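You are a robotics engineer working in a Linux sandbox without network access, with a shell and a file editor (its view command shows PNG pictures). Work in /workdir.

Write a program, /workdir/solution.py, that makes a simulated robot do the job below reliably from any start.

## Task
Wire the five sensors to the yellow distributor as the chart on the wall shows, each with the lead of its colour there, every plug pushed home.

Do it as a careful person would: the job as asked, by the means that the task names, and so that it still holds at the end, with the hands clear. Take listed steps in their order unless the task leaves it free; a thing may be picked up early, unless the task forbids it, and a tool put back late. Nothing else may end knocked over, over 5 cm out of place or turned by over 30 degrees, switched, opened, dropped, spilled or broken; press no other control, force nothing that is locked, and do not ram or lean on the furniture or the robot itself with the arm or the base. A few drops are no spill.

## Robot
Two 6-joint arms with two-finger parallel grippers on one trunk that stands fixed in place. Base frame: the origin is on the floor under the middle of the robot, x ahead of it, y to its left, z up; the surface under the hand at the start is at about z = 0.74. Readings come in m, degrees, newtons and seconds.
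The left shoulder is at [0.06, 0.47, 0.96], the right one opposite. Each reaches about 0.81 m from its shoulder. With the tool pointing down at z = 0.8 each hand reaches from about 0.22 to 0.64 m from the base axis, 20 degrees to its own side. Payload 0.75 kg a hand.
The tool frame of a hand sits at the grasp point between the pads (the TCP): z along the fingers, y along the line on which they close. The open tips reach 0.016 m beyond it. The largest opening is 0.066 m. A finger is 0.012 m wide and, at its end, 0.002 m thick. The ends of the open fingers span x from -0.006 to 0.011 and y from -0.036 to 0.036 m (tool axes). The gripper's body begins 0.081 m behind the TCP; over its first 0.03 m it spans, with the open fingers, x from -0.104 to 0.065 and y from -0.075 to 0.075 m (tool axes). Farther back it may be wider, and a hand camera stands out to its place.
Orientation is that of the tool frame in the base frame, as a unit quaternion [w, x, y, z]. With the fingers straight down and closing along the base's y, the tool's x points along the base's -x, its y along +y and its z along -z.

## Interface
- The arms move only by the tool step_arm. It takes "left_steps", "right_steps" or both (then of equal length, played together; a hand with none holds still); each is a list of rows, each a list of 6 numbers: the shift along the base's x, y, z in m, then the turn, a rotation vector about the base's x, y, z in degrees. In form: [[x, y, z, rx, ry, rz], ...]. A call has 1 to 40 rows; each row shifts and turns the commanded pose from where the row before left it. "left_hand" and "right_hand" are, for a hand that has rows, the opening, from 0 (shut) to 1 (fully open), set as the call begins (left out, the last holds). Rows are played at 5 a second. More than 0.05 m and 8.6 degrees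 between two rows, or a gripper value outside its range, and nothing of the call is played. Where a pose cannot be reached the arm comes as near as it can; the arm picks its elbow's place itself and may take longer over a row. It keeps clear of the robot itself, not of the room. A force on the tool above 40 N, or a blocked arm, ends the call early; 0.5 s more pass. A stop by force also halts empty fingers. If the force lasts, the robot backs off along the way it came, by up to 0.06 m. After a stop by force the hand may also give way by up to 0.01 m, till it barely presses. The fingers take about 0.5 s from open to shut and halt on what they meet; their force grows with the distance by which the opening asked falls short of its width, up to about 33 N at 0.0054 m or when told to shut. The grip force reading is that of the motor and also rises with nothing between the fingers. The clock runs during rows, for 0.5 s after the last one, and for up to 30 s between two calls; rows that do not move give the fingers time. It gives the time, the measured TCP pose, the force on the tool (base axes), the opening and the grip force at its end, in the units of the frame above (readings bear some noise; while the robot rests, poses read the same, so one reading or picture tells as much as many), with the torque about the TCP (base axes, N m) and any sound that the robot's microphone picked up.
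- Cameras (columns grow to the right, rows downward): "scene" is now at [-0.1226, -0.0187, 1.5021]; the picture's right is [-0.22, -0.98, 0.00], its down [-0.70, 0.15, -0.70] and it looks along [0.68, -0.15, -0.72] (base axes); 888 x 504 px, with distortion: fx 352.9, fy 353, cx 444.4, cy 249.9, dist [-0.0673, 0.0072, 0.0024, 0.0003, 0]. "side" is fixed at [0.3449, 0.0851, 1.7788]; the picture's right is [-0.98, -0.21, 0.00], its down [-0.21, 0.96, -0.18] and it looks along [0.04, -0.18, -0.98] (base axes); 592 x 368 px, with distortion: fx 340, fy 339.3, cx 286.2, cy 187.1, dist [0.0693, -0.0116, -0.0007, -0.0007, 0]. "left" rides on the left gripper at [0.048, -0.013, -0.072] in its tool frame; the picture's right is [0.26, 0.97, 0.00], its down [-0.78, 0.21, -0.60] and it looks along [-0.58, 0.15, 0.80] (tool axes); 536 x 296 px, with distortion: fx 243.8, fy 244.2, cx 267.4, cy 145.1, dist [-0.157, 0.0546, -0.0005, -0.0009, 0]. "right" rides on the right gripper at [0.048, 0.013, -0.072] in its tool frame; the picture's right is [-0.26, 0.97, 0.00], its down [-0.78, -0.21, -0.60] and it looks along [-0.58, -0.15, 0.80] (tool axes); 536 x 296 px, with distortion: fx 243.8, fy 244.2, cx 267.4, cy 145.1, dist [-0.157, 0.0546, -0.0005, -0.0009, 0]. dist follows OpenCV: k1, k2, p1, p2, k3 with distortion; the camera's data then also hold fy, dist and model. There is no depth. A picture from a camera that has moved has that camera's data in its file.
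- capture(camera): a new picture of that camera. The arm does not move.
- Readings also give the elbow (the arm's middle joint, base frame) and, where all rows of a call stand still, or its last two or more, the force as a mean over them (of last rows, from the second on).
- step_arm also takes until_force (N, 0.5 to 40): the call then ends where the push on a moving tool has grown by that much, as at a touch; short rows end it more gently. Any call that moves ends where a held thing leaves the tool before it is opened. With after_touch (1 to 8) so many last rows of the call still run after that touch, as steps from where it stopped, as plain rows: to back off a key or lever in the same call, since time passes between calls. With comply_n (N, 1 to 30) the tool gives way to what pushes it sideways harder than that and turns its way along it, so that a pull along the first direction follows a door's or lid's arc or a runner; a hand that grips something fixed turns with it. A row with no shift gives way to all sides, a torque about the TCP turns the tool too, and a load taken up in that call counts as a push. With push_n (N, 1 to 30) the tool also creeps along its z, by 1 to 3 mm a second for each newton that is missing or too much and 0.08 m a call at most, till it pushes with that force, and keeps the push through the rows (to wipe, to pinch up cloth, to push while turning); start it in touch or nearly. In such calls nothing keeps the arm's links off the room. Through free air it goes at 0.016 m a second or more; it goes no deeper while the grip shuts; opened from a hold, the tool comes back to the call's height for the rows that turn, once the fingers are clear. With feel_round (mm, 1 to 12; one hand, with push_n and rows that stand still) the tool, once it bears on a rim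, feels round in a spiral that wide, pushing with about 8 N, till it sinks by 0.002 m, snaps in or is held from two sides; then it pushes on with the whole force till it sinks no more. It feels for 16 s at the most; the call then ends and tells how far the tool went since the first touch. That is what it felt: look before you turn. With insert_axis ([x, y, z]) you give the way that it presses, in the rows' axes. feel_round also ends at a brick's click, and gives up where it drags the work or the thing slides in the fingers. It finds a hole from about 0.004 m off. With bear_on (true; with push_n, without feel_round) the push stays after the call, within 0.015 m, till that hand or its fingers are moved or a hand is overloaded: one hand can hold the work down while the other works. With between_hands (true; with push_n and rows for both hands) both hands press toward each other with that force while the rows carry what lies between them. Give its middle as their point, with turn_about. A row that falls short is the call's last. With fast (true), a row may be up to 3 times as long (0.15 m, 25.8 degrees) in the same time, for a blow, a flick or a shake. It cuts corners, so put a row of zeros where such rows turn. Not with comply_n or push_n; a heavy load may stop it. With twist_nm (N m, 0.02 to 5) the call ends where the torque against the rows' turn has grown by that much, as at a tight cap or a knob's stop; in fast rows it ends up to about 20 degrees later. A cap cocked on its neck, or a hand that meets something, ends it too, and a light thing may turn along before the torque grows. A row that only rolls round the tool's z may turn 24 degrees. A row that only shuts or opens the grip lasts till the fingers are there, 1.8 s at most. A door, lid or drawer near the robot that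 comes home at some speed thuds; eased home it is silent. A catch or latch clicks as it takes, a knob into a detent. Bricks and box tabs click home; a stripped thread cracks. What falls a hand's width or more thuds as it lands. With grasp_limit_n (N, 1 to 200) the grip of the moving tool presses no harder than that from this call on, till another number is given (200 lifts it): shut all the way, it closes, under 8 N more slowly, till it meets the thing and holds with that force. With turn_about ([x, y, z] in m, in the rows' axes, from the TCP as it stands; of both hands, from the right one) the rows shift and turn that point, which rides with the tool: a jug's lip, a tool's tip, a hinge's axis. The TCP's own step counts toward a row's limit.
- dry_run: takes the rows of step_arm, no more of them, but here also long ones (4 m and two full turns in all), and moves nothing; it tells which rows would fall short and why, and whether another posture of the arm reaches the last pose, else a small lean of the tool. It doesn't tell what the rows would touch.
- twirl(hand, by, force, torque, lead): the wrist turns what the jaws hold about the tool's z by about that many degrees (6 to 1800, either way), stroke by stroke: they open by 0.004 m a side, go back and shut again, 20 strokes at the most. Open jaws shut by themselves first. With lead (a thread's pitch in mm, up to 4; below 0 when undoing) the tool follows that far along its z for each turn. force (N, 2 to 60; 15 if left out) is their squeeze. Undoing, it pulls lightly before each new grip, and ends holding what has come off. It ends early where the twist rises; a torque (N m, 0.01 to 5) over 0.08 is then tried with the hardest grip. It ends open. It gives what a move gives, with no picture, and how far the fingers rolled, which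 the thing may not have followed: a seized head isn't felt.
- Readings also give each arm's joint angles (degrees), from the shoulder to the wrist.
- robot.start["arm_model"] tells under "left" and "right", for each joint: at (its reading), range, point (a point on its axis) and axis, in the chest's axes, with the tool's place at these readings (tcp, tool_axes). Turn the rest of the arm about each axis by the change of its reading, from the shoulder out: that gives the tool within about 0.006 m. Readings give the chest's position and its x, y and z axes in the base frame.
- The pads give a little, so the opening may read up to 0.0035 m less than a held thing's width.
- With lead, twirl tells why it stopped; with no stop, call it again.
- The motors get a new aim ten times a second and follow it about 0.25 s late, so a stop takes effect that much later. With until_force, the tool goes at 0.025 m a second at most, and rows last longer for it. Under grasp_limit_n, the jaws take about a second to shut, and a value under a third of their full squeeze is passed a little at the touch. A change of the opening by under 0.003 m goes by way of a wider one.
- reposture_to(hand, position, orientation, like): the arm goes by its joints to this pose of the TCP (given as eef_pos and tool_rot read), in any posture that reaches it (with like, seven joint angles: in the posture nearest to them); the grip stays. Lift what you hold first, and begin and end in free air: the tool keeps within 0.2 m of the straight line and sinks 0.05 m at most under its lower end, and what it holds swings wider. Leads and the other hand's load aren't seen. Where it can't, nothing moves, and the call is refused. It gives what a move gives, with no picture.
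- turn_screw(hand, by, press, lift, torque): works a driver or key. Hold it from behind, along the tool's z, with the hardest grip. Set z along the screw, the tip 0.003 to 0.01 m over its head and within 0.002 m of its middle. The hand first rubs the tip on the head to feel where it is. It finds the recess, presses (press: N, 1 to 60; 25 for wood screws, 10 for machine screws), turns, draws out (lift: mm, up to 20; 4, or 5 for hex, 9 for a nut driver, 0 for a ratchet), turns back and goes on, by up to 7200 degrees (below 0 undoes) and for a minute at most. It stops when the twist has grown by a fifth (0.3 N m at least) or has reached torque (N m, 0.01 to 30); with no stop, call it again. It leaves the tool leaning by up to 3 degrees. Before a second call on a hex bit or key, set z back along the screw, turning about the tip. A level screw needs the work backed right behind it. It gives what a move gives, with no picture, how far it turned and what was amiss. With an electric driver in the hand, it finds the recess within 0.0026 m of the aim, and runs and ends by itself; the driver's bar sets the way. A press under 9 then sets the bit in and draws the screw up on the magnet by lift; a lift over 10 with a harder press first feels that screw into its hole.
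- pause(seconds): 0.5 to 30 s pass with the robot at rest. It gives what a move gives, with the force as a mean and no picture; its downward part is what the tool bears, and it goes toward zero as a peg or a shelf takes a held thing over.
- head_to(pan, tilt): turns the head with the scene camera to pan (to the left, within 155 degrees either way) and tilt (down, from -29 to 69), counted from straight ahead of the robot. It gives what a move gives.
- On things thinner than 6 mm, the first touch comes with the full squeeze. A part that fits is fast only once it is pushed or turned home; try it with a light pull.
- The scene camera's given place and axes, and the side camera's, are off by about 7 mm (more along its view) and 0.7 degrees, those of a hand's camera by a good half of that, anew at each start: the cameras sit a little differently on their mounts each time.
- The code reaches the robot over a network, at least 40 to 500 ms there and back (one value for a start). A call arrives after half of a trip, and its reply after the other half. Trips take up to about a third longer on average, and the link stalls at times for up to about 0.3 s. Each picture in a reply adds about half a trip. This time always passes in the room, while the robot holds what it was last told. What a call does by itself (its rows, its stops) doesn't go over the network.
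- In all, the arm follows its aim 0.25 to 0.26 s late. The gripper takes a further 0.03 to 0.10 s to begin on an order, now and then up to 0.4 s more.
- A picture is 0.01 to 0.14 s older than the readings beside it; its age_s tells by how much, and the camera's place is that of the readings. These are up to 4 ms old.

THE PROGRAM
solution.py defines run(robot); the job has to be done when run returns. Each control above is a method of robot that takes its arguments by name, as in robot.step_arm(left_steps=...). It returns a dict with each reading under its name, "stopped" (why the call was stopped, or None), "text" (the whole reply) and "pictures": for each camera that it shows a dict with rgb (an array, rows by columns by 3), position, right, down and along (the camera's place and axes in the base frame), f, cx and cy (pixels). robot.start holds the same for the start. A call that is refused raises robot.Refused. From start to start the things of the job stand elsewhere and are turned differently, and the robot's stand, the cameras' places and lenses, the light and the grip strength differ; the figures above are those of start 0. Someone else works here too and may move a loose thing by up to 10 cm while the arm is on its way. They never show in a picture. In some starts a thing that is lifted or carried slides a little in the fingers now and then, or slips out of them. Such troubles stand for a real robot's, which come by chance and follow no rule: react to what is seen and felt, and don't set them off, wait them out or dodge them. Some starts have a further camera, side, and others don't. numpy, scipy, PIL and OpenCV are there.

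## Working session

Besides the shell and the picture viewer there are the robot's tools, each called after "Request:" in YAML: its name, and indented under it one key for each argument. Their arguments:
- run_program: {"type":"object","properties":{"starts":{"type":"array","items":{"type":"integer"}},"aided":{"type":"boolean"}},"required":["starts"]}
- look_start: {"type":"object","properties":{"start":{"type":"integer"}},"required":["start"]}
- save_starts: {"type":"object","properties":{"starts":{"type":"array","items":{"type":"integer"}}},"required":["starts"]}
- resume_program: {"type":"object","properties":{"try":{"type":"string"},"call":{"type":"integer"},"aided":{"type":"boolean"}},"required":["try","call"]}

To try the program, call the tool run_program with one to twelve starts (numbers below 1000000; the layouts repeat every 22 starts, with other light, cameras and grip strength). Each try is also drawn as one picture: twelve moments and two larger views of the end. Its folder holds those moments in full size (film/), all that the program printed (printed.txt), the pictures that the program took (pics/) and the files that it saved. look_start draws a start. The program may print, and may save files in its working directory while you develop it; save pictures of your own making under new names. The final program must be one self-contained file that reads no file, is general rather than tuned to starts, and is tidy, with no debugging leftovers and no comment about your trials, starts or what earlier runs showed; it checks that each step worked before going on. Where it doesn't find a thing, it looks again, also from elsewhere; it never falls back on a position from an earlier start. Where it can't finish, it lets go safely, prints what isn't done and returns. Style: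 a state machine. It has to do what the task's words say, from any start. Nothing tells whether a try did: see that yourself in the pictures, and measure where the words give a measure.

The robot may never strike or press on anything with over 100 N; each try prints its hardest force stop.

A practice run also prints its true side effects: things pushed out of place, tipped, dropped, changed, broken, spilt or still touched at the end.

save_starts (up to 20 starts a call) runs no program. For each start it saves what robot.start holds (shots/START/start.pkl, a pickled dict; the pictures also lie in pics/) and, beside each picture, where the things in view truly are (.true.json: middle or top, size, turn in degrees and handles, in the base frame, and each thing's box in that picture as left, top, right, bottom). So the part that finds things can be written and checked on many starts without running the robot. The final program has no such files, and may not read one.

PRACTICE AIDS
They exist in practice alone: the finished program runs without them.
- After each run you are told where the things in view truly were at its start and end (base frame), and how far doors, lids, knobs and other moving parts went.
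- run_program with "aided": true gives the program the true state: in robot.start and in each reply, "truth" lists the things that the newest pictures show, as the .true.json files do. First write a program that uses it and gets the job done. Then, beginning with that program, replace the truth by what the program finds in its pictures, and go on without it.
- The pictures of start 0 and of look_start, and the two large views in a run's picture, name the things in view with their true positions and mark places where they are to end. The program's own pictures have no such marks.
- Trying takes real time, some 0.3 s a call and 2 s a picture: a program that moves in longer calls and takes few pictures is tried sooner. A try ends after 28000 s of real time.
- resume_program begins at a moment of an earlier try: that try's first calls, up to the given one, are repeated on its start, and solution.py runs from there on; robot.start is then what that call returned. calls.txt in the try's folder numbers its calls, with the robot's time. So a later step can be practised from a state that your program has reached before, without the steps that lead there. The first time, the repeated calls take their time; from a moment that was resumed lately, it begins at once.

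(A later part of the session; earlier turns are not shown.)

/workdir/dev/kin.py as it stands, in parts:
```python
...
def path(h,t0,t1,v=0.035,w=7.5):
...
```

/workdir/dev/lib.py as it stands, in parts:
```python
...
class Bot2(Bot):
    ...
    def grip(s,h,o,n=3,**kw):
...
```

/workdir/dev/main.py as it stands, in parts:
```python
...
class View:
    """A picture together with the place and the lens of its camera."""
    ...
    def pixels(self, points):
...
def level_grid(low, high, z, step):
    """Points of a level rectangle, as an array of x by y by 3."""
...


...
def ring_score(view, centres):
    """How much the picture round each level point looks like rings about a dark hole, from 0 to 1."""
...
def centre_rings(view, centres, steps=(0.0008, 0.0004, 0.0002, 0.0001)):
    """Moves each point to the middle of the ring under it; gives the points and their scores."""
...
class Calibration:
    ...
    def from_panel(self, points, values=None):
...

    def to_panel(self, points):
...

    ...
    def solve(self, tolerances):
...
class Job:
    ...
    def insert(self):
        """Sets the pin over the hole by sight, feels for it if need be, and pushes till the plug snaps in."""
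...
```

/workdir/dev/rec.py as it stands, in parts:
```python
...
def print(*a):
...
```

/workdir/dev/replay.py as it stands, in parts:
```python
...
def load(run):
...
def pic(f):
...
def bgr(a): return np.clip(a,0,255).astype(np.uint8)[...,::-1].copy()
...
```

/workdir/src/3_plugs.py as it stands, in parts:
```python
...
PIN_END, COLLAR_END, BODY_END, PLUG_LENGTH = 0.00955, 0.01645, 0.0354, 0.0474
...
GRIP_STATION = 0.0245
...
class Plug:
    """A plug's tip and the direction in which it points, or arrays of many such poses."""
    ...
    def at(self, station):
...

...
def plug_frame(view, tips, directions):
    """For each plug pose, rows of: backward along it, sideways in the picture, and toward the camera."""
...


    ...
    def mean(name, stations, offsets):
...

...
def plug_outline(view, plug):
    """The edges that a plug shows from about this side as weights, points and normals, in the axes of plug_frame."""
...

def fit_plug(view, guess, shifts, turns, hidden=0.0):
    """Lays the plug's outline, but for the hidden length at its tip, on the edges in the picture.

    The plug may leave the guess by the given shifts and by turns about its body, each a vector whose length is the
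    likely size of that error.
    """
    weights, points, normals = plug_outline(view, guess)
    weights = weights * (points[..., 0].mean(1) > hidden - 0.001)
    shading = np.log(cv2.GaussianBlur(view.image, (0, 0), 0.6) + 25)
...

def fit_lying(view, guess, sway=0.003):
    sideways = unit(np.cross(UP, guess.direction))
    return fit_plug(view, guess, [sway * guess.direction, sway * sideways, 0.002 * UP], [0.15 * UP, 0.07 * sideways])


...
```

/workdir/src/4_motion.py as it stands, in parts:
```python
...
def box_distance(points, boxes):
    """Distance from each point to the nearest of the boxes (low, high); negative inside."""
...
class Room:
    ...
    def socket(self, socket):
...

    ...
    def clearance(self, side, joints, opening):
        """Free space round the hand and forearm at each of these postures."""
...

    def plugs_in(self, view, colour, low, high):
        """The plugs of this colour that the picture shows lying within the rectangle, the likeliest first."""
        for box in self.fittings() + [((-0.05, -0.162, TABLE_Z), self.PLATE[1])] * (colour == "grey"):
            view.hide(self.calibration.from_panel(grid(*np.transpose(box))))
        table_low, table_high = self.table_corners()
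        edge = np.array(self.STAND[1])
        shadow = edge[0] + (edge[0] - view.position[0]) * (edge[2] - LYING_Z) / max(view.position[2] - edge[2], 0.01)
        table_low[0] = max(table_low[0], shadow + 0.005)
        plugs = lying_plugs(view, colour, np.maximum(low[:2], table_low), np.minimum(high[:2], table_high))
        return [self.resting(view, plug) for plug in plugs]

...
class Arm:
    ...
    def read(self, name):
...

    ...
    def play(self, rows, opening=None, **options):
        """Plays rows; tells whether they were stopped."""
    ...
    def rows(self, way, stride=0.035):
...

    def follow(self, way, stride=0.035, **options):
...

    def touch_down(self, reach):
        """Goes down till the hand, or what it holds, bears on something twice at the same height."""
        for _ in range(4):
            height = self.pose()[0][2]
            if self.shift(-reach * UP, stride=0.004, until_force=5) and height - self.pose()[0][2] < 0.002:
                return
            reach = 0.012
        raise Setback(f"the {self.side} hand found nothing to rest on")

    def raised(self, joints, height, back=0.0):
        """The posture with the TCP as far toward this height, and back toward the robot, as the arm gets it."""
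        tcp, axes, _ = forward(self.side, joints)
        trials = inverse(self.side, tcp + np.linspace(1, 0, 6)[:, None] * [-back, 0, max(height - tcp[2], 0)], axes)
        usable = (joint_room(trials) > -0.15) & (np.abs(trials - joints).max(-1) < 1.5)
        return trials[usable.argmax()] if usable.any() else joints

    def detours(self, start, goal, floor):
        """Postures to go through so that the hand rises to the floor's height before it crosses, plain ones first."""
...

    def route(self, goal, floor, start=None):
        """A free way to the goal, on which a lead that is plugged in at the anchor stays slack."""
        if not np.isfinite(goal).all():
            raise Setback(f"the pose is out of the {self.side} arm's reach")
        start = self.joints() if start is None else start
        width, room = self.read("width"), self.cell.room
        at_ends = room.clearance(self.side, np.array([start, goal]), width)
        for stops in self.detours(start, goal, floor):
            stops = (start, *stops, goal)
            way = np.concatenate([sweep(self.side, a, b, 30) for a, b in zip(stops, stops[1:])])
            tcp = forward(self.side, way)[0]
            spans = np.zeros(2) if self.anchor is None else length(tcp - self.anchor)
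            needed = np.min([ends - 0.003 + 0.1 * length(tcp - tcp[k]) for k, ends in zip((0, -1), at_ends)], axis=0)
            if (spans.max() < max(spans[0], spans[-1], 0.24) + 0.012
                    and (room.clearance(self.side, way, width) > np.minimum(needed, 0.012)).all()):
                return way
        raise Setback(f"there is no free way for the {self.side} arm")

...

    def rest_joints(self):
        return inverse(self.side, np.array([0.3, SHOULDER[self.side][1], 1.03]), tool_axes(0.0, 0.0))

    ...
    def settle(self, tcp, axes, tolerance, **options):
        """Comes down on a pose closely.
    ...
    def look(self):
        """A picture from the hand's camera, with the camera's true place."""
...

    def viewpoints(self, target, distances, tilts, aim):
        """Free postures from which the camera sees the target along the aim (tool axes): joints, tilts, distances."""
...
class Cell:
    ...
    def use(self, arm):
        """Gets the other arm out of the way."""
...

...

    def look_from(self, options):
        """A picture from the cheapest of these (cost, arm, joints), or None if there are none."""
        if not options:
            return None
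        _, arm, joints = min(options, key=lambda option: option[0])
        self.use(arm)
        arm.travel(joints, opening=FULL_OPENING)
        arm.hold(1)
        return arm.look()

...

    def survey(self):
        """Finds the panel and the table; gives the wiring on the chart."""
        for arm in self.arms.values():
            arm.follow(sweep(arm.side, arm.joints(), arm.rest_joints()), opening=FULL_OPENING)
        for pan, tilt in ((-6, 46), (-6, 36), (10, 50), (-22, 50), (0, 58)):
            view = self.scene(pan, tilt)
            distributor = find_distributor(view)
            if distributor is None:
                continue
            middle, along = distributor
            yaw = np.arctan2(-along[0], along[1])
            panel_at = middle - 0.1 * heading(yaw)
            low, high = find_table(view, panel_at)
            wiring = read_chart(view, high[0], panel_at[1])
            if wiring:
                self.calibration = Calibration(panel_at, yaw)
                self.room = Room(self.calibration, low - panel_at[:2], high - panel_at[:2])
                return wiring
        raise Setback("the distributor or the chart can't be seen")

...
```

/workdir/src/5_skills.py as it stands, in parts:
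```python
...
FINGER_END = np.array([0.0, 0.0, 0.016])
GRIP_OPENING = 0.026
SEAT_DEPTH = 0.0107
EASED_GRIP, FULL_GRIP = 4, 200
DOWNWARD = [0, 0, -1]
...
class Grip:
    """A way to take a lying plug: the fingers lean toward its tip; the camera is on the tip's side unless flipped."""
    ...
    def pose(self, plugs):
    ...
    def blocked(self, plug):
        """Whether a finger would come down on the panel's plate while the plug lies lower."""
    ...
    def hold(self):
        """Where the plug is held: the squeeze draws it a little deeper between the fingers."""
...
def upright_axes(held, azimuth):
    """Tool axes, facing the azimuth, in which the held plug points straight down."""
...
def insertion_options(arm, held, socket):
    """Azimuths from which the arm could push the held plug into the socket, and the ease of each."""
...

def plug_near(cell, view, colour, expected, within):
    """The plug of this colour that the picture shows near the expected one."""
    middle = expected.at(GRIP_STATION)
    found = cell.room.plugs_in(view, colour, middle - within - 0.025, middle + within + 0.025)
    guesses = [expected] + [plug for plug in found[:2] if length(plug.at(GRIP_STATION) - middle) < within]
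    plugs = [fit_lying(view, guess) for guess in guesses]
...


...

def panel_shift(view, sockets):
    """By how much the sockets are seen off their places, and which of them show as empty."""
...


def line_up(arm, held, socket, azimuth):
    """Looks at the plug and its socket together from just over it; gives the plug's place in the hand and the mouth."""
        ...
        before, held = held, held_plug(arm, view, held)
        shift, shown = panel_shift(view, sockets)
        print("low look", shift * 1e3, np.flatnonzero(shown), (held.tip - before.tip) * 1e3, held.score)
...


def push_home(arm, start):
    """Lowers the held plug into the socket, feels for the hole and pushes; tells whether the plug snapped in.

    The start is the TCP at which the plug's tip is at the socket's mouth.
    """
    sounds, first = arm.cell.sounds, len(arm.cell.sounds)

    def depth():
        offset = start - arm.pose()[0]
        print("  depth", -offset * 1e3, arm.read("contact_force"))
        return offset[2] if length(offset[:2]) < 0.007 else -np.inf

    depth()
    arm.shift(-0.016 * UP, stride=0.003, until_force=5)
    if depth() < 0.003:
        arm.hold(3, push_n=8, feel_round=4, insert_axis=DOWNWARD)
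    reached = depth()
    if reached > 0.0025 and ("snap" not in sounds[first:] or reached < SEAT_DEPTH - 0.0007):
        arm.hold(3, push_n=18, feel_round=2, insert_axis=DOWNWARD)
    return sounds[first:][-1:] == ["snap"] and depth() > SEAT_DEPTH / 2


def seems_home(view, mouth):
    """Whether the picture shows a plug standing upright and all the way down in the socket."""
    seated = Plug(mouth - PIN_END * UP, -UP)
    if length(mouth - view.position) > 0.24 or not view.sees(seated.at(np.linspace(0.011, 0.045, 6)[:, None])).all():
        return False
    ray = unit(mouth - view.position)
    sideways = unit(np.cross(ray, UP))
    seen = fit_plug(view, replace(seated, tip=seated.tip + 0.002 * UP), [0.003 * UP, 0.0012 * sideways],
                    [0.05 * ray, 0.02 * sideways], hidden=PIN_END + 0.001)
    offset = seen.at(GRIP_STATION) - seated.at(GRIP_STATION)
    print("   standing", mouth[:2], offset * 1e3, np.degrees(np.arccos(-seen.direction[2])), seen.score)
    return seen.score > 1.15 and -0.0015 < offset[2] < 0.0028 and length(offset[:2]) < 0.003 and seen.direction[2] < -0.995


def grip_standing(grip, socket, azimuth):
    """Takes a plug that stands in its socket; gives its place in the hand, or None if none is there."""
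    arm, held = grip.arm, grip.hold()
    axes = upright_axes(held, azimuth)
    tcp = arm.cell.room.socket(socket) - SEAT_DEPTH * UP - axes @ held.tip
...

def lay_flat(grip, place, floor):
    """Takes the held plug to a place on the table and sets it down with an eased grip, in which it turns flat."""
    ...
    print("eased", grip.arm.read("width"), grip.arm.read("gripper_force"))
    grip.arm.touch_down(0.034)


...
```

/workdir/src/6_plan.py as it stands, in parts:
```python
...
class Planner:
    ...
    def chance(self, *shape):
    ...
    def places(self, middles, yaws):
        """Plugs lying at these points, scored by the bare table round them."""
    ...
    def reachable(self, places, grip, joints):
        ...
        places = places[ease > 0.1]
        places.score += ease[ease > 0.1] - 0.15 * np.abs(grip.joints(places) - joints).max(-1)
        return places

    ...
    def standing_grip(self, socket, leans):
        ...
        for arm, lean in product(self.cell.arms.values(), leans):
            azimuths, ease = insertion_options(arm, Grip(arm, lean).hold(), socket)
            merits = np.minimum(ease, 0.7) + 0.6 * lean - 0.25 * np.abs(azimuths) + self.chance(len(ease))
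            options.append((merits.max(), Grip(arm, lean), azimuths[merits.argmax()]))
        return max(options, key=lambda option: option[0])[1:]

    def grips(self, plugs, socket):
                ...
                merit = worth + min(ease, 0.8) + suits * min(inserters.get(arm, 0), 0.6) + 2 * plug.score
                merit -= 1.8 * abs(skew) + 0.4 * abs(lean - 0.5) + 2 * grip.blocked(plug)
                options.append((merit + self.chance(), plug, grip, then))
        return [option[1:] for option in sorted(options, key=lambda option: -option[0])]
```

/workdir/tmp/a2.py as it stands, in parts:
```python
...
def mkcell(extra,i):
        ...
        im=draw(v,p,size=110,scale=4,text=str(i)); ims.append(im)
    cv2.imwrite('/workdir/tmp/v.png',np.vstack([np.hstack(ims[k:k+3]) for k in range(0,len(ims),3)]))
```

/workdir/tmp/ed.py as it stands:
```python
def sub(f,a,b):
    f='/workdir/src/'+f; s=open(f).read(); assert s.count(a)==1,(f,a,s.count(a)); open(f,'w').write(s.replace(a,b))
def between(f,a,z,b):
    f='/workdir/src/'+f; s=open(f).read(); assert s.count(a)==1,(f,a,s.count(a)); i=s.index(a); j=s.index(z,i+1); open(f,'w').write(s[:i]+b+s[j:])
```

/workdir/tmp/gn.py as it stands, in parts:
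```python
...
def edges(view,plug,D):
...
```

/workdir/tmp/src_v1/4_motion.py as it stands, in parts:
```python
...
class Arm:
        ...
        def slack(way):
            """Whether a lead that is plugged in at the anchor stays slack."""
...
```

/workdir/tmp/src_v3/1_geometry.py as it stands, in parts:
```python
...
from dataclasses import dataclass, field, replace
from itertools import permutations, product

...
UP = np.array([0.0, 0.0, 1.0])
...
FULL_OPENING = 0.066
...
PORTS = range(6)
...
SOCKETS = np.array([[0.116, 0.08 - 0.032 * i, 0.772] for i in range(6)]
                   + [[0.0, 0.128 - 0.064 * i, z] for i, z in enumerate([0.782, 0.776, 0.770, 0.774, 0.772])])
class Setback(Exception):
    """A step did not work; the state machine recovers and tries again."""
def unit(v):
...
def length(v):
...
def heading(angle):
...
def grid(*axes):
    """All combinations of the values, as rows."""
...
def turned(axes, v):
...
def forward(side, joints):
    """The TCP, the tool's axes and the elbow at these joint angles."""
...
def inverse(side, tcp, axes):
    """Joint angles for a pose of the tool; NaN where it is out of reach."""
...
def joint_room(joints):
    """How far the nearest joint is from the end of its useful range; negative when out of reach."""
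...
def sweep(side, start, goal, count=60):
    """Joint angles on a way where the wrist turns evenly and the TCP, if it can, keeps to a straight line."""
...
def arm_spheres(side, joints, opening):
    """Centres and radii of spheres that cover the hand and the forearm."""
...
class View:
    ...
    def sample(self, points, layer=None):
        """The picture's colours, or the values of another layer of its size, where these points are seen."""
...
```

```bash
cd /workdir; export OMP_NUM_THREADS=1; cp -r src tmp/src_v4; cat > tmp/e1.py <<'E'
import sys; sys.path.insert(0,'/workdir/tmp')
from ed import *
sub('1_geometry.py','from itertools import permutations, product','from itertools import islice, permutations, product')

# ---- plugs: the contrast measure on its own, and the height of a standing plug
between('3_plugs.py','def fit_plug(view','def fit_lying','''class Outline:
    """Measures how well the outline of a plug near the guess, but for a hidden length at its tip, lies on edges."""

    def __init__(self, view, guess, hidden=0.0):
        weights, points, normals = plug_outline(view, guess)
        shown = points[..., 0].min(1) >= hidden
        self.weights, self.points, self.normals = weights[shown] / weights[shown].sum(), points[shown], normals[shown]
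        self.view = view
        self.shading = np.log(cv2.GaussianBlur(view.image, (0, 0), 0.6) + 25)
        self.pixel = length(guess.tip - view.position) / view.focal[0]

    def contrast(self, tips, directions, reach=0.0):
        frames = plug_frame(self.view, tips, directions)[:, None]
        across = max(reach, self.pixel) * self.normals
        inner, outer = (self.view.sample(tips[:, None, None] + points @ frames, self.shading)
                        for points in (self.points - across, self.points + across))
        return np.log1p(length(inner - outer) / 0.12).mean(2) @ self.weights


def fit_plug(view, guess, shifts, turns, hidden=0.0):
    """Lays the plug's outline on the edges in the picture.

    The plug may leave the guess by the given shifts and by turns about its body, each a vector whose length is the
    likely size of that error.
    """
    outline = Outline(view, guess, hidden)
    shifts, turns = np.array(shifts), np.array(turns)

    def poses(values):
        directions = unit(guess.direction + np.cross(values[:, len(shifts):] @ turns, guess.direction))
        return guess.at(GRIP_STATION) + values[:, :len(shifts)] @ shifts + GRIP_STATION * directions, directions

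    random = np.random.default_rng(0)
    spread = np.eye(len(shifts) + len(turns))
    best = np.zeros((1, len(spread)))
    for stage, count in enumerate([3000, 1000, 600, 400, 300, 300, 200, 200]):
        steps = random.standard_normal((count, len(spread))) @ spread
        values = np.concatenate([best, best[random.integers(len(best), size=count)] + steps])
        scores = outline.contrast(*poses(values), 0.001 * 0.75 ** stage) - 0.01 * (values ** 2).sum(1)
        best = values[np.argsort(-scores)[:30]]
        spread = 0.6 * np.linalg.cholesky(np.cov(best.T) + 1e-5 * np.eye(len(spread))).T
    tips, directions = poses(best[:1])
    return Plug(tips[0], directions[0], outline.contrast(tips, directions)[0])


def standing_height(looks):
    """How far a plug stands over its seat, and how clearly it shows, from pairs of a view and the mouth in it."""
    options = grid(np.arange(-0.001, 0.008, 0.0002), *[np.linspace(-0.1, 0.1, 11)] * 2)
    directions = unit(np.c_[options[:, 1:], -np.ones(len(options))])
    tips = (PIN_END - options[:, :1]) * directions
    scores = np.mean([Outline(view, Plug(mouth - PIN_END * UP, -UP), PIN_END).contrast(mouth + tips, directions)
                      for view, mouth in looks], axis=0)
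    return options[scores.argmax(), 0], scores.max()


''')

# ---- motion
sub('4_motion.py','''    def plugs_in(self, view''','''    def tangle(self, side, joints, opening):
        """What share of the hand is among the cables of the finished leads at each of these postures."""
        leads = [(a, b) for a, b in product(self.plugged, repeat=2) if a < b and self.plugged[a] == self.plugged[b]]
        arches = [(spot - 0.03, spot + [0.03, 0.03, 0.095]) for ends in leads
                  for spot in np.linspace(*SOCKETS[list(ends)], 4)]
        centres, radii = arm_spheres(side, np.nan_to_num(joints), opening)
        return np.clip((radii - box_distance(self.calibration.to_panel(centres), arches)) / 0.03, 0, 1).mean(-1)

    def plugs_in(self, view''')
between('4_motion.py','    def touch_down(','    def raised(','''    def touch_down(self, reach, level=np.inf):
        """Goes down till the hand, or what it holds, bears on something; short of the level it presses harder first."""
        for force in (5, 5, 5, 8, 12):
            before = self.pose()[0][2]
            stopped = self.shift(-reach * UP, stride=0.004, until_force=force)
            height = self.pose()[0][2]
            if stopped and before - height < 0.002 and height < level:
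                return
            reach = 0.012 + max(height - level, 0)
        if not stopped:
            raise Setback(f"the {self.side} hand found nothing to rest on")

''')
between('4_motion.py','    def route(','    def rest_joints','''    def free_ways(self, start, goal, floor):
        """Ways to the goal that are free and on which a lead that is plugged in at the anchor stays slack."""
        width, room = self.read("width"), self.cell.room
        at_ends = room.clearance(self.side, np.array([start, goal]), width)
        for stops in self.detours(start, goal, floor):
            stops = (start, *stops, goal)
            way = np.concatenate([sweep(self.side, a, b, 30) for a, b in zip(stops, stops[1:])])
            tcp = forward(self.side, way)[0]
            spans = np.zeros(2) if self.anchor is None else length(tcp - self.anchor)
            needed = np.min([ends - 0.003 + 0.1 * length(tcp - tcp[k]) for k, ends in zip((0, -1), at_ends)], axis=0)
            if (spans.max() < max(spans[0], spans[-1], 0.24) + 0.012
                    and (room.clearance(self.side, way, width) > np.minimum(needed, 0.012)).all()):
                yield way

    def route(self, goal, floor, start=None):
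        """The plainest free way to the goal, unless one of the next few brushes much less cable."""
        if not np.isfinite(goal).all():
            raise Setback(f"the pose is out of the {self.side} arm's reach")
        best, least = None, np.inf
        for way in islice(self.free_ways(self.joints() if start is None else start, goal, floor), 8):
            brushing = length(np.diff(way, axis=0)) @ self.cell.room.tangle(self.side, way[1:], self.read("width"))
            if brushing < 0.75 * least:
                best, least = way, brushing
            if least < 0.003:
                break
        if best is None:
            raise Setback(f"there is no free way for the {self.side} arm")
        return best

    def travel(self, goal, floor=0.95, stride=0.035, **options):
        """Goes to a posture by a free way; after a stop it tries once more, slowly."""
        if self.play(self.rows(self.route(goal, floor), stride), **options):
            self.follow(self.route(goal, floor), stride / 2, **options)

''')
between('4_motion.py','    def look_from(','    def survey(','''    def look_from(self, arm, joints):
        self.use(arm)
        arm.travel(joints, opening=FULL_OPENING)
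        arm.hold(1)
        return arm.look()

    def look_down(self, spot, tilt):
        """A picture of a spot on the table from the hand that gets there most easily with about this tilt, or None."""
        options = []
        for arm in self.arms.values():
            joints, tilts, distances = arm.viewpoints(spot, [0.22, 0.27], range(-40, 41, 16), (-0.44, -0.13, 0.89))
            costs = (2 * np.abs(tilts - tilt) + 0.4 * length(joints - arm.joints()) - 2 * distances
                     + 30 * self.room.tangle(arm.side, joints, FULL_OPENING))
            options += zip(costs, [arm] * len(costs), joints)
        return self.look_from(*min(options, key=lambda option: option[0])[1:]) if options else None

    def lookouts(self):
        """Arms and postures for oblique pictures of both rows of sockets, with the hand over the cables to come."""
        wanted = [(SOCKETS[PORTS].mean(0), bearing, 0.91) for bearing in (-0.5, 0.0, 0.5)]
        wanted += [(SOCKETS[k], bearing, 0.86) for k in (7, 9) for bearing in (-0.35, 0.35)]
        chosen = []
        for place, bearing, lowest in wanted:
            spot, options = self.calibration.from_panel(place + 0.012 * UP), []
            for arm in self.arms.values():
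                joints, tilts, distances = arm.viewpoints(spot, np.arange(0.18, 0.3, 0.015), [18, 24, 30, 36],
                                                          (-0.31, -0.09, 0.95))
                tcp, axes, _ = forward(arm.side, joints)
                costs = (3 * length(unit(axes[..., 2] * [1, 1, 0]) - heading(bearing)) - np.sin(tilts + 0.3) / distances
                         + 60 * np.maximum(lowest - tcp[:, 2], 0) - np.minimum(joint_room(joints), 0.3))
                options += zip(costs, [arm] * len(costs), joints)
            chosen += [min(options, key=lambda option: option[0])[1:]] if options else []
        return sorted(chosen, key=lambda lookout: lookout[0].side)

''')

# ---- skills
sub('5_skills.py','GRIP_OPENING = 0.026\n','GRIP_OPENING, NARROW_OPENING = 0.026, 0.02\n')
between('5_skills.py','def panel_shift(','def line_up(','''def seen_mouths(view, sockets):
    """Where the picture shows the mouths of the sockets, by how much they are all off, and which show as empty."""
    steps = 0.001 * grid(np.arange(-8, 9), np.arange(-8, 9), [0])
    scores = ring_score(view, sockets[:, None] + steps) - 10 * length(steps)
    centres, scores = centre_rings(view, sockets + steps[scores.argmax(1)])
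    shown = (scores > 0.45) & (length(sockets - view.position) < 0.34)
    rays = unit(centres - view.position)
    across = np.eye(3) - rays[:, :, None] * rays[:, None]
    errors = 0.003 * length(sockets - view.position)
    shift = np.zeros(3)
    for tolerance in (0.004, 0.0015, 0.0007):
        misses = length(turned(across, centres - sockets - shift))
        weighted = across * (shown / (1 + (misses / tolerance) ** 2) ** 2 / errors ** 2)[:, None, None]
        prior = np.diag(np.array([0.003, 0.003, 0.0015]) ** -2)
        shift = np.linalg.solve(weighted.sum(0) + prior, turned(weighted, centres - sockets).sum(0))
    return centres, shift, shown & (misses < 0.0015)


''')
sub('5_skills.py','shift, shown = panel_shift(view, sockets)','_, shift, shown = seen_mouths(view, sockets)')
between('5_skills.py','def push_home(','def lay_flat(','''def push_home(arm, start):
    """Lowers the held plug into the socket, feels for the hole and pushes; tells whether the plug went in.

    The start is the TCP at which the plug's tip is at the socket's mouth.
    """
    sounds, first = arm.cell.sounds, len(arm.cell.sounds)

    def depth():
        offset = start - arm.pose()[0]
        print("  depth", -offset * 1e3, arm.read("contact_force"))
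        return offset[2] if length(offset[:2]) < 0.007 else -np.inf

    def snapped():
        return sounds[first:][-1:] == ["snap"]

    arm.shift(-0.016 * UP, stride=0.003, until_force=5)
    if depth() < 0.003:
        arm.hold(3, push_n=8, feel_round=4, insert_axis=DOWNWARD)
    else:
        arm.hold(3, push_n=18, feel_round=2, insert_axis=DOWNWARD)
    if depth() < 0.0025:
        return False
    arm.hold(6, push_n=16, insert_axis=DOWNWARD)
    if not snapped():
        arm.hold(8, push_n=26, insert_axis=DOWNWARD)
    return depth() > (SEAT_DEPTH / 2 if snapped() else SEAT_DEPTH - 0.002)


def grip_standing(grip, socket, azimuth):
    """Takes a plug that stands in its socket, centred on it by sight; gives its place in the hand, or None."""
    arm, held = grip.arm, grip.hold()
    axes = upright_axes(held, azimuth)
    seated = Plug(arm.cell.room.socket(socket) - PIN_END * UP, -UP)
    tcp = arm.cell.room.socket(socket) - SEAT_DEPTH * UP - axes @ held.tip
    arm.travel(inverse(arm.side, tcp - 0.13 * axes[:, 2], axes), opening=NARROW_OPENING)
    arm.follow(sweep(arm.side, arm.joints(), inverse(arm.side, tcp - 0.04 * axes[:, 2], axes)), stride=0.02)
    arm.settle(tcp - 0.012 * axes[:, 2], axes, 0.003)
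    closing = axes[:, 1]
    seen = fit_plug(arm.look(), seated, [0.0015 * closing, 0.003 * UP], [0.04 * np.cross(closing, UP)], PIN_END)
    aside = (seen.at(GRIP_STATION) - seated.at(GRIP_STATION)) @ closing
    print("standing seen", aside * 1e3, (seen.tip - seated.tip) * 1e3, seen.score)
    if seen.score > 1.1 and abs(aside) < 0.003:
        tcp = tcp + aside * closing
    arm.settle(tcp, axes, 0.001)
    print("standing grip", (arm.pose()[0] - tcp) * 1e3)
    arm.hold(4, opening=0.0)
    print("width", arm.read("width"))
    arm.holding = 0.009 < arm.read("width") < 0.016
    return held if arm.holding else None


def let_go(arm, retreat, opening=GRIP_OPENING):
    arm.holding, arm.anchor = False, None
    arm.hold(3, opening=opening, grasp_limit_n=FULL_GRIP)
    arm.shift(retreat, stride=0.012)


def back_off(arm):
    """Lets go of a standing plug and draws the hand far back along its fingers, so that any cable slides off it."""
    let_go(arm, 0.008 * UP - 0.03 * arm.pose()[1][:, 2], NARROW_OPENING)
    tcp, axes = arm.pose()
    way = inverse(arm.side, tcp - np.linspace(0, 0.17, 18)[:, None] * axes[:, 2], axes)
    smooth = np.abs(np.diff(way, axis=0, prepend=way[:1])).max(-1) < 0.3
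    free = np.logical_and.accumulate(smooth & (joint_room(way) > -0.12))
    if free.sum() > 2:
        arm.follow(way[free], stride=0.018)


''')
sub('5_skills.py','grip.arm.touch_down(0.034)','grip.arm.touch_down(0.034, tcp[2] + 0.001)')

# ---- plan
sub('6_plan.py','''        places.score += ease[ease > 0.1] - 0.15 * np.abs(grip.joints(places) - joints).max(-1)
''','''        there = grip.joints(places)
        places.score += (ease[ease > 0.1] - 0.15 * np.abs(there - joints).max(-1)
                         - 4 * self.room.tangle(grip.arm.side, there, GRIP_OPENING))
''')
sub('6_plan.py','''                merit -= 1.8 * abs(skew) + 0.4 * abs(lean - 0.5) + 2 * grip.blocked(plug)
''','''                merit -= 1.8 * abs(skew) + 0.4 * abs(lean - 0.5) + 2 * grip.blocked(plug)
                merit -= 5 * self.room.tangle(arm.side, grip.joints(plug), GRIP_OPENING)
''')
sub('5_skills.py','''def plug_near(''','''def insertion_tangle(arm, held, socket, azimuths):
    """How much the hand would be among other cables when it has pushed the plug in from each azimuth."""
    room, axes = arm.cell.room, upright_axes(held, azimuths)
    seated = inverse(arm.side, room.socket(socket) - SEAT_DEPTH * UP - axes @ held.tip, axes)
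    return room.tangle(arm.side, seated, NARROW_OPENING)


def plug_near(''')
sub('6_plan.py','''            azimuths, ease = insertion_options(arm, Grip(arm, lean).hold(), socket)
            merits = np.minimum(ease, 0.7) + 0.6 * lean - 0.25 * np.abs(azimuths) + self.chance(len(ease))
''','''            held = Grip(arm, lean).hold()
            azimuths, ease = insertion_options(arm, held, socket)
            merits = (np.minimum(ease, 0.7) + 0.6 * lean - 0.2 * np.abs(azimuths) + self.chance(len(ease))
                      - 1.5 * insertion_tangle(arm, held, socket, azimuths))
''')
E
python tmp/e1.py; python build.py; cat > tmp/o1.py <<'E'
import sys; sys.path.insert(0,'/workdir/tmp'); sys.path.insert(0,'/workdir/dev')
from a2 import *
W={'yellow':(6,2),'blue':(7,0),'orange':(8,4),'grey':(9,1),'black':(10,5)}
for run in sorted(glob.glob('/workdir/runs/016_*')):
    log,extra=pickle.load(open(run+'/log.pkl','rb')); c,_=mkcell(extra,1e9); c.readings=log[0][2]
    def cost(col,done):
        c.room.plugged={s:d for d in done for s in W[d]}; best=[]
        for arm in c.arms.values():
            held=Grip(arm).hold(); az,e=insertion_options(arm,held,W[col][1]); t=insertion_tangle(arm,held,W[col][1],az)
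            m=np.minimum(e,0.6)-0.2*np.abs(az)-2*t; k=m.argmax(); best.append((m[k],t[k],arm.side[0],round(np.degrees(az[k])),e[k]))
        return max(best)
    from functools import lru_cache
    cc=lru_cache(None)(cost)
    res=sorted((sum(cc(o[i],frozenset(o[:i]))[1] for i in range(5)),o) for o in permutations(W))
    ltr=('blue','grey','yellow','orange','black'); alt=('grey','blue','yellow','orange','black')
    print(run[-7:],c.calibration.values[:2],'best %.2f'%res[0][0],[x[:3] for x in res[0][1]],'median %.2f'%res[60][0],'ltr',[('%.2f'%r[1],r[2]+str(r[3])) for r in (cc(ltr[i],frozenset(ltr[:i])) for i in range(5))])
    if run.endswith(('10','13')):
        for arm,j in c.lookouts():
            tcp,ax,_=forward(arm.side,j); print('    ',arm.side,c.calibration.to_panel(tcp),'tilt %.0f az %.0f'%(np.degrees(np.arccos(-ax[2,2])),np.degrees(np.arctan2(ax[1,2],ax[0,2]))))
E
python tmp/o1.py | tr -d "'"
```

```text
start10 [ 0.32 -0.04] best 0.08 [blu, gre, yel, ora, bla] median 0.60 ltr [(0.00, l0), (0.00, r85), (0.07, r95), (0.00, r75), (0.00, r75)]
     left [-0.01  0.06  0.91] tilt 36 az -30
     left [-0.02 -0.01  0.91] tilt 36 az -0
     left [-0.06  0.08  0.86] tilt 36 az -15
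     left [-0.06 -0.05  0.86] tilt 36 az -15
     right [-0.01 -0.06  0.91] tilt 36 az 30
     right [-0.06  0.05  0.86] tilt 36 az 15
     right [-0.06 -0.08  0.86] tilt 36 az 15
start11 [ 0.37 -0.04] best 0.08 [blu, gre, yel, ora, bla] median 0.61 ltr [(0.00, l0), (0.00, r80), (0.07, r95), (0.01, r75), (0.00, r70)]
start13 [ 0.31 -0.09] best 0.09 [blu, gre, yel, ora, bla] median 0.53 ltr [(0.00, r0), (0.00, r80), (0.07, r95), (0.01, r70), (0.00, r70)]
     left [-0.01  0.06  0.91] tilt 36 az -30
     left [-0.06  0.08  0.86] tilt 36 az -15
     right [-0.02  0.01  0.91] tilt 36 az 0
     right [ 0.01 -0.05  0.92] tilt 30 az 30
     right [-0.06  0.05  0.86] tilt 36 az 15
     right [-0.06 -0.04  0.86] tilt 36 az -15
     right [-0.06 -0.08  0.86] tilt 36 az 15
start14 [ 0.42 -0.19] best 0.10 [blu, gre, yel, ora, bla] median 0.91 ltr [(0.00, r0), (0.01, r70), (0.07, r95), (0.01, r70), (0.01, r60)]
start15 [ 0.32 -0.09] best 0.09 [blu, gre, yel, ora, bla] median 0.52 ltr [(0.00, r0), (0.00, r80), (0.07, r95), (0.01, r70), (0.00, r70)]
start16 [0.37 0.01] best 0.08 [ora, bla, yel, gre, blu] median 0.58 ltr [(0.00, l0), (0.00, r75), (0.13, r80), (0.00, r75), (0.00, r75)]
_start2 [ 0.38 -0.19] best 0.10 [blu, gre, yel, ora, bla] median 0.85 ltr [(0.00, r0), (0.01, r70), (0.07, r95), (0.01, r70), (0.01, r60)]
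_start4 [ 0.43 -0.19] best 0.10 [blu, gre, yel, ora, bla] median 0.93 ltr [(0.00, r0), (0.01, r70), (0.07, r95), (0.01, r70), (0.01, r60)]
_start5 [ 0.37 -0.09] best 0.09 [blu, gre, yel, ora, bla] median 0.56 ltr [(0.00, r5), (0.00, r75), (0.07, r95), (0.01, r70), (0.00, r65)]
_start6 [ 0.37 -0.14] best 0.10 [blu, gre, yel, ora, bla] median 0.62 ltr [(0.00, r0), (0.00, r75), (0.07, r95), (0.01, r70), (0.01, r60)]
_start8 [ 0.42 -0.09] best 0.14 [blu, gre, yel, ora, bla] median 0.64 ltr [(0.00, r15), (0.01, r70), (0.12, r85), (0.01, r70), (0.00, r65)]
_start9 [ 0.42 -0.09] best 0.14 [blu, gre, yel, ora, bla] median 0.81 ltr [(0.00, r15), (0.01, r70), (0.11, r85), (0.01, r70), (0.00, r65)]
```

```bash
cd /workdir; export OMP_NUM_THREADS=1; cat > tmp/o2.py <<'E'
import sys; sys.path.insert(0,'/workdir/tmp'); sys.path.insert(0,'/workdir/dev')
from a2 import *
import collections
res=collections.defaultdict(list); ims=[]
for run in sorted(glob.glob('/workdir/runs/016_*')):
    run=run.split('/')[-1]; shots,log,extra=load(run); c,_=mkcell(extra,1e9)
    sc=[s for s in shots if s['cam']=='scene' and log[s['i']-2][1].get('tilt')==48]
    def mk(s):
        v=View(pic(s['file'])); v.position[:2]+=(c.calibration.values-c.calibration.guess)[:2]; return v
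    v0=mk(sc[0]); S=c.room.socket(slice(None))
    P=S[:,None]+grid([0.0],np.linspace(-0.004,0.004,5),np.linspace(0.0,0.024,7))
    for s in sc[1:]:
        v=mk(s); a,b=(np.log(u.sample(P,cv2.GaussianBlur(u.image,(0,0),0.7))+20) for u in (v0,v))
        pts=level_grid(S.min(0)-0.03,S.max(0)+0.03,0.76,0.004); g=np.median(np.log(v.sample(pts)+20)-np.log(v0.sample(pts)+20),axis=(0,1))
        d=length(b-a-g).mean(1)
        for k in range(11):
            if not s['truth']: continue
            there=any('plug' in t['name'] and length(np.array(t['centre'])-S[k]-0.013*UP)<0.013 for t in s['truth'])
            res[k,there].append(d[k])
    im=bgr(v.image)
    for p in v.pixels(S): pass
    p0=v.pixels(S.mean(0)).astype(int); crop=cv2.resize(im[p0[1]-35:p0[1]+35,p0[0]-62:p0[0]+62],None,fx=4,fy=4,interpolation=cv2.INTER_CUBIC)
    for p in (v.pixels(S)-p0+[62,35]+0.5)*4: cv2.circle(crop,(int(p[0]),int(p[1])),2,(255,0,255),-1)
    ims.append(crop)
for k in range(11): print(k,'empty',len(res[k,False]),np.percentile(res[k,False],[50,90,97,100]),'plugged',len(res[k,True]),np.percentile(res[k,True] or [0],[0,5,50]))
cv2.imwrite('/workdir/tmp/v.png',np.vstack([np.hstack(ims[k:k+3]) for k in range(0,12,3)]))
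E
python tmp/o2.py
```

```text
0 empty 48 [0.07 0.18 0.29 0.43] plugged 47 [0.54 0.57 0.91]
1 empty 13 [0.07 0.1  0.14 0.16] plugged 82 [0.31 0.33 0.4 ]
2 empty 40 [0.07 0.19 0.2  0.37] plugged 55 [0.35 0.42 0.54]
3 empty 95 [0.03 0.19 0.23 0.44] plugged 0 [0. 0. 0.]
4 empty 60 [0.02 0.17 0.18 0.21] plugged 35 [0.35 0.38 0.69]
5 empty 43 [0.01 0.03 0.16 0.2 ] plugged 52 [0.66 0.83 1.26]
6 empty 39 [0.02 0.04 0.05 0.08] plugged 56 [0.53 0.57 0.73]
7 empty 50 [0.02 0.09 0.19 0.22] plugged 45 [0.95 0.95 0.99]
8 empty 59 [0.02 0.09 0.18 0.44] plugged 36 [0.62 0.63 0.71]
9 empty 25 [0.01 0.02 0.04 0.05] plugged 70 [0.25 0.3  0.36]
10 empty 41 [0.02 0.04 0.09 0.09] plugged 54 [0.54 0.58 1.05]
```

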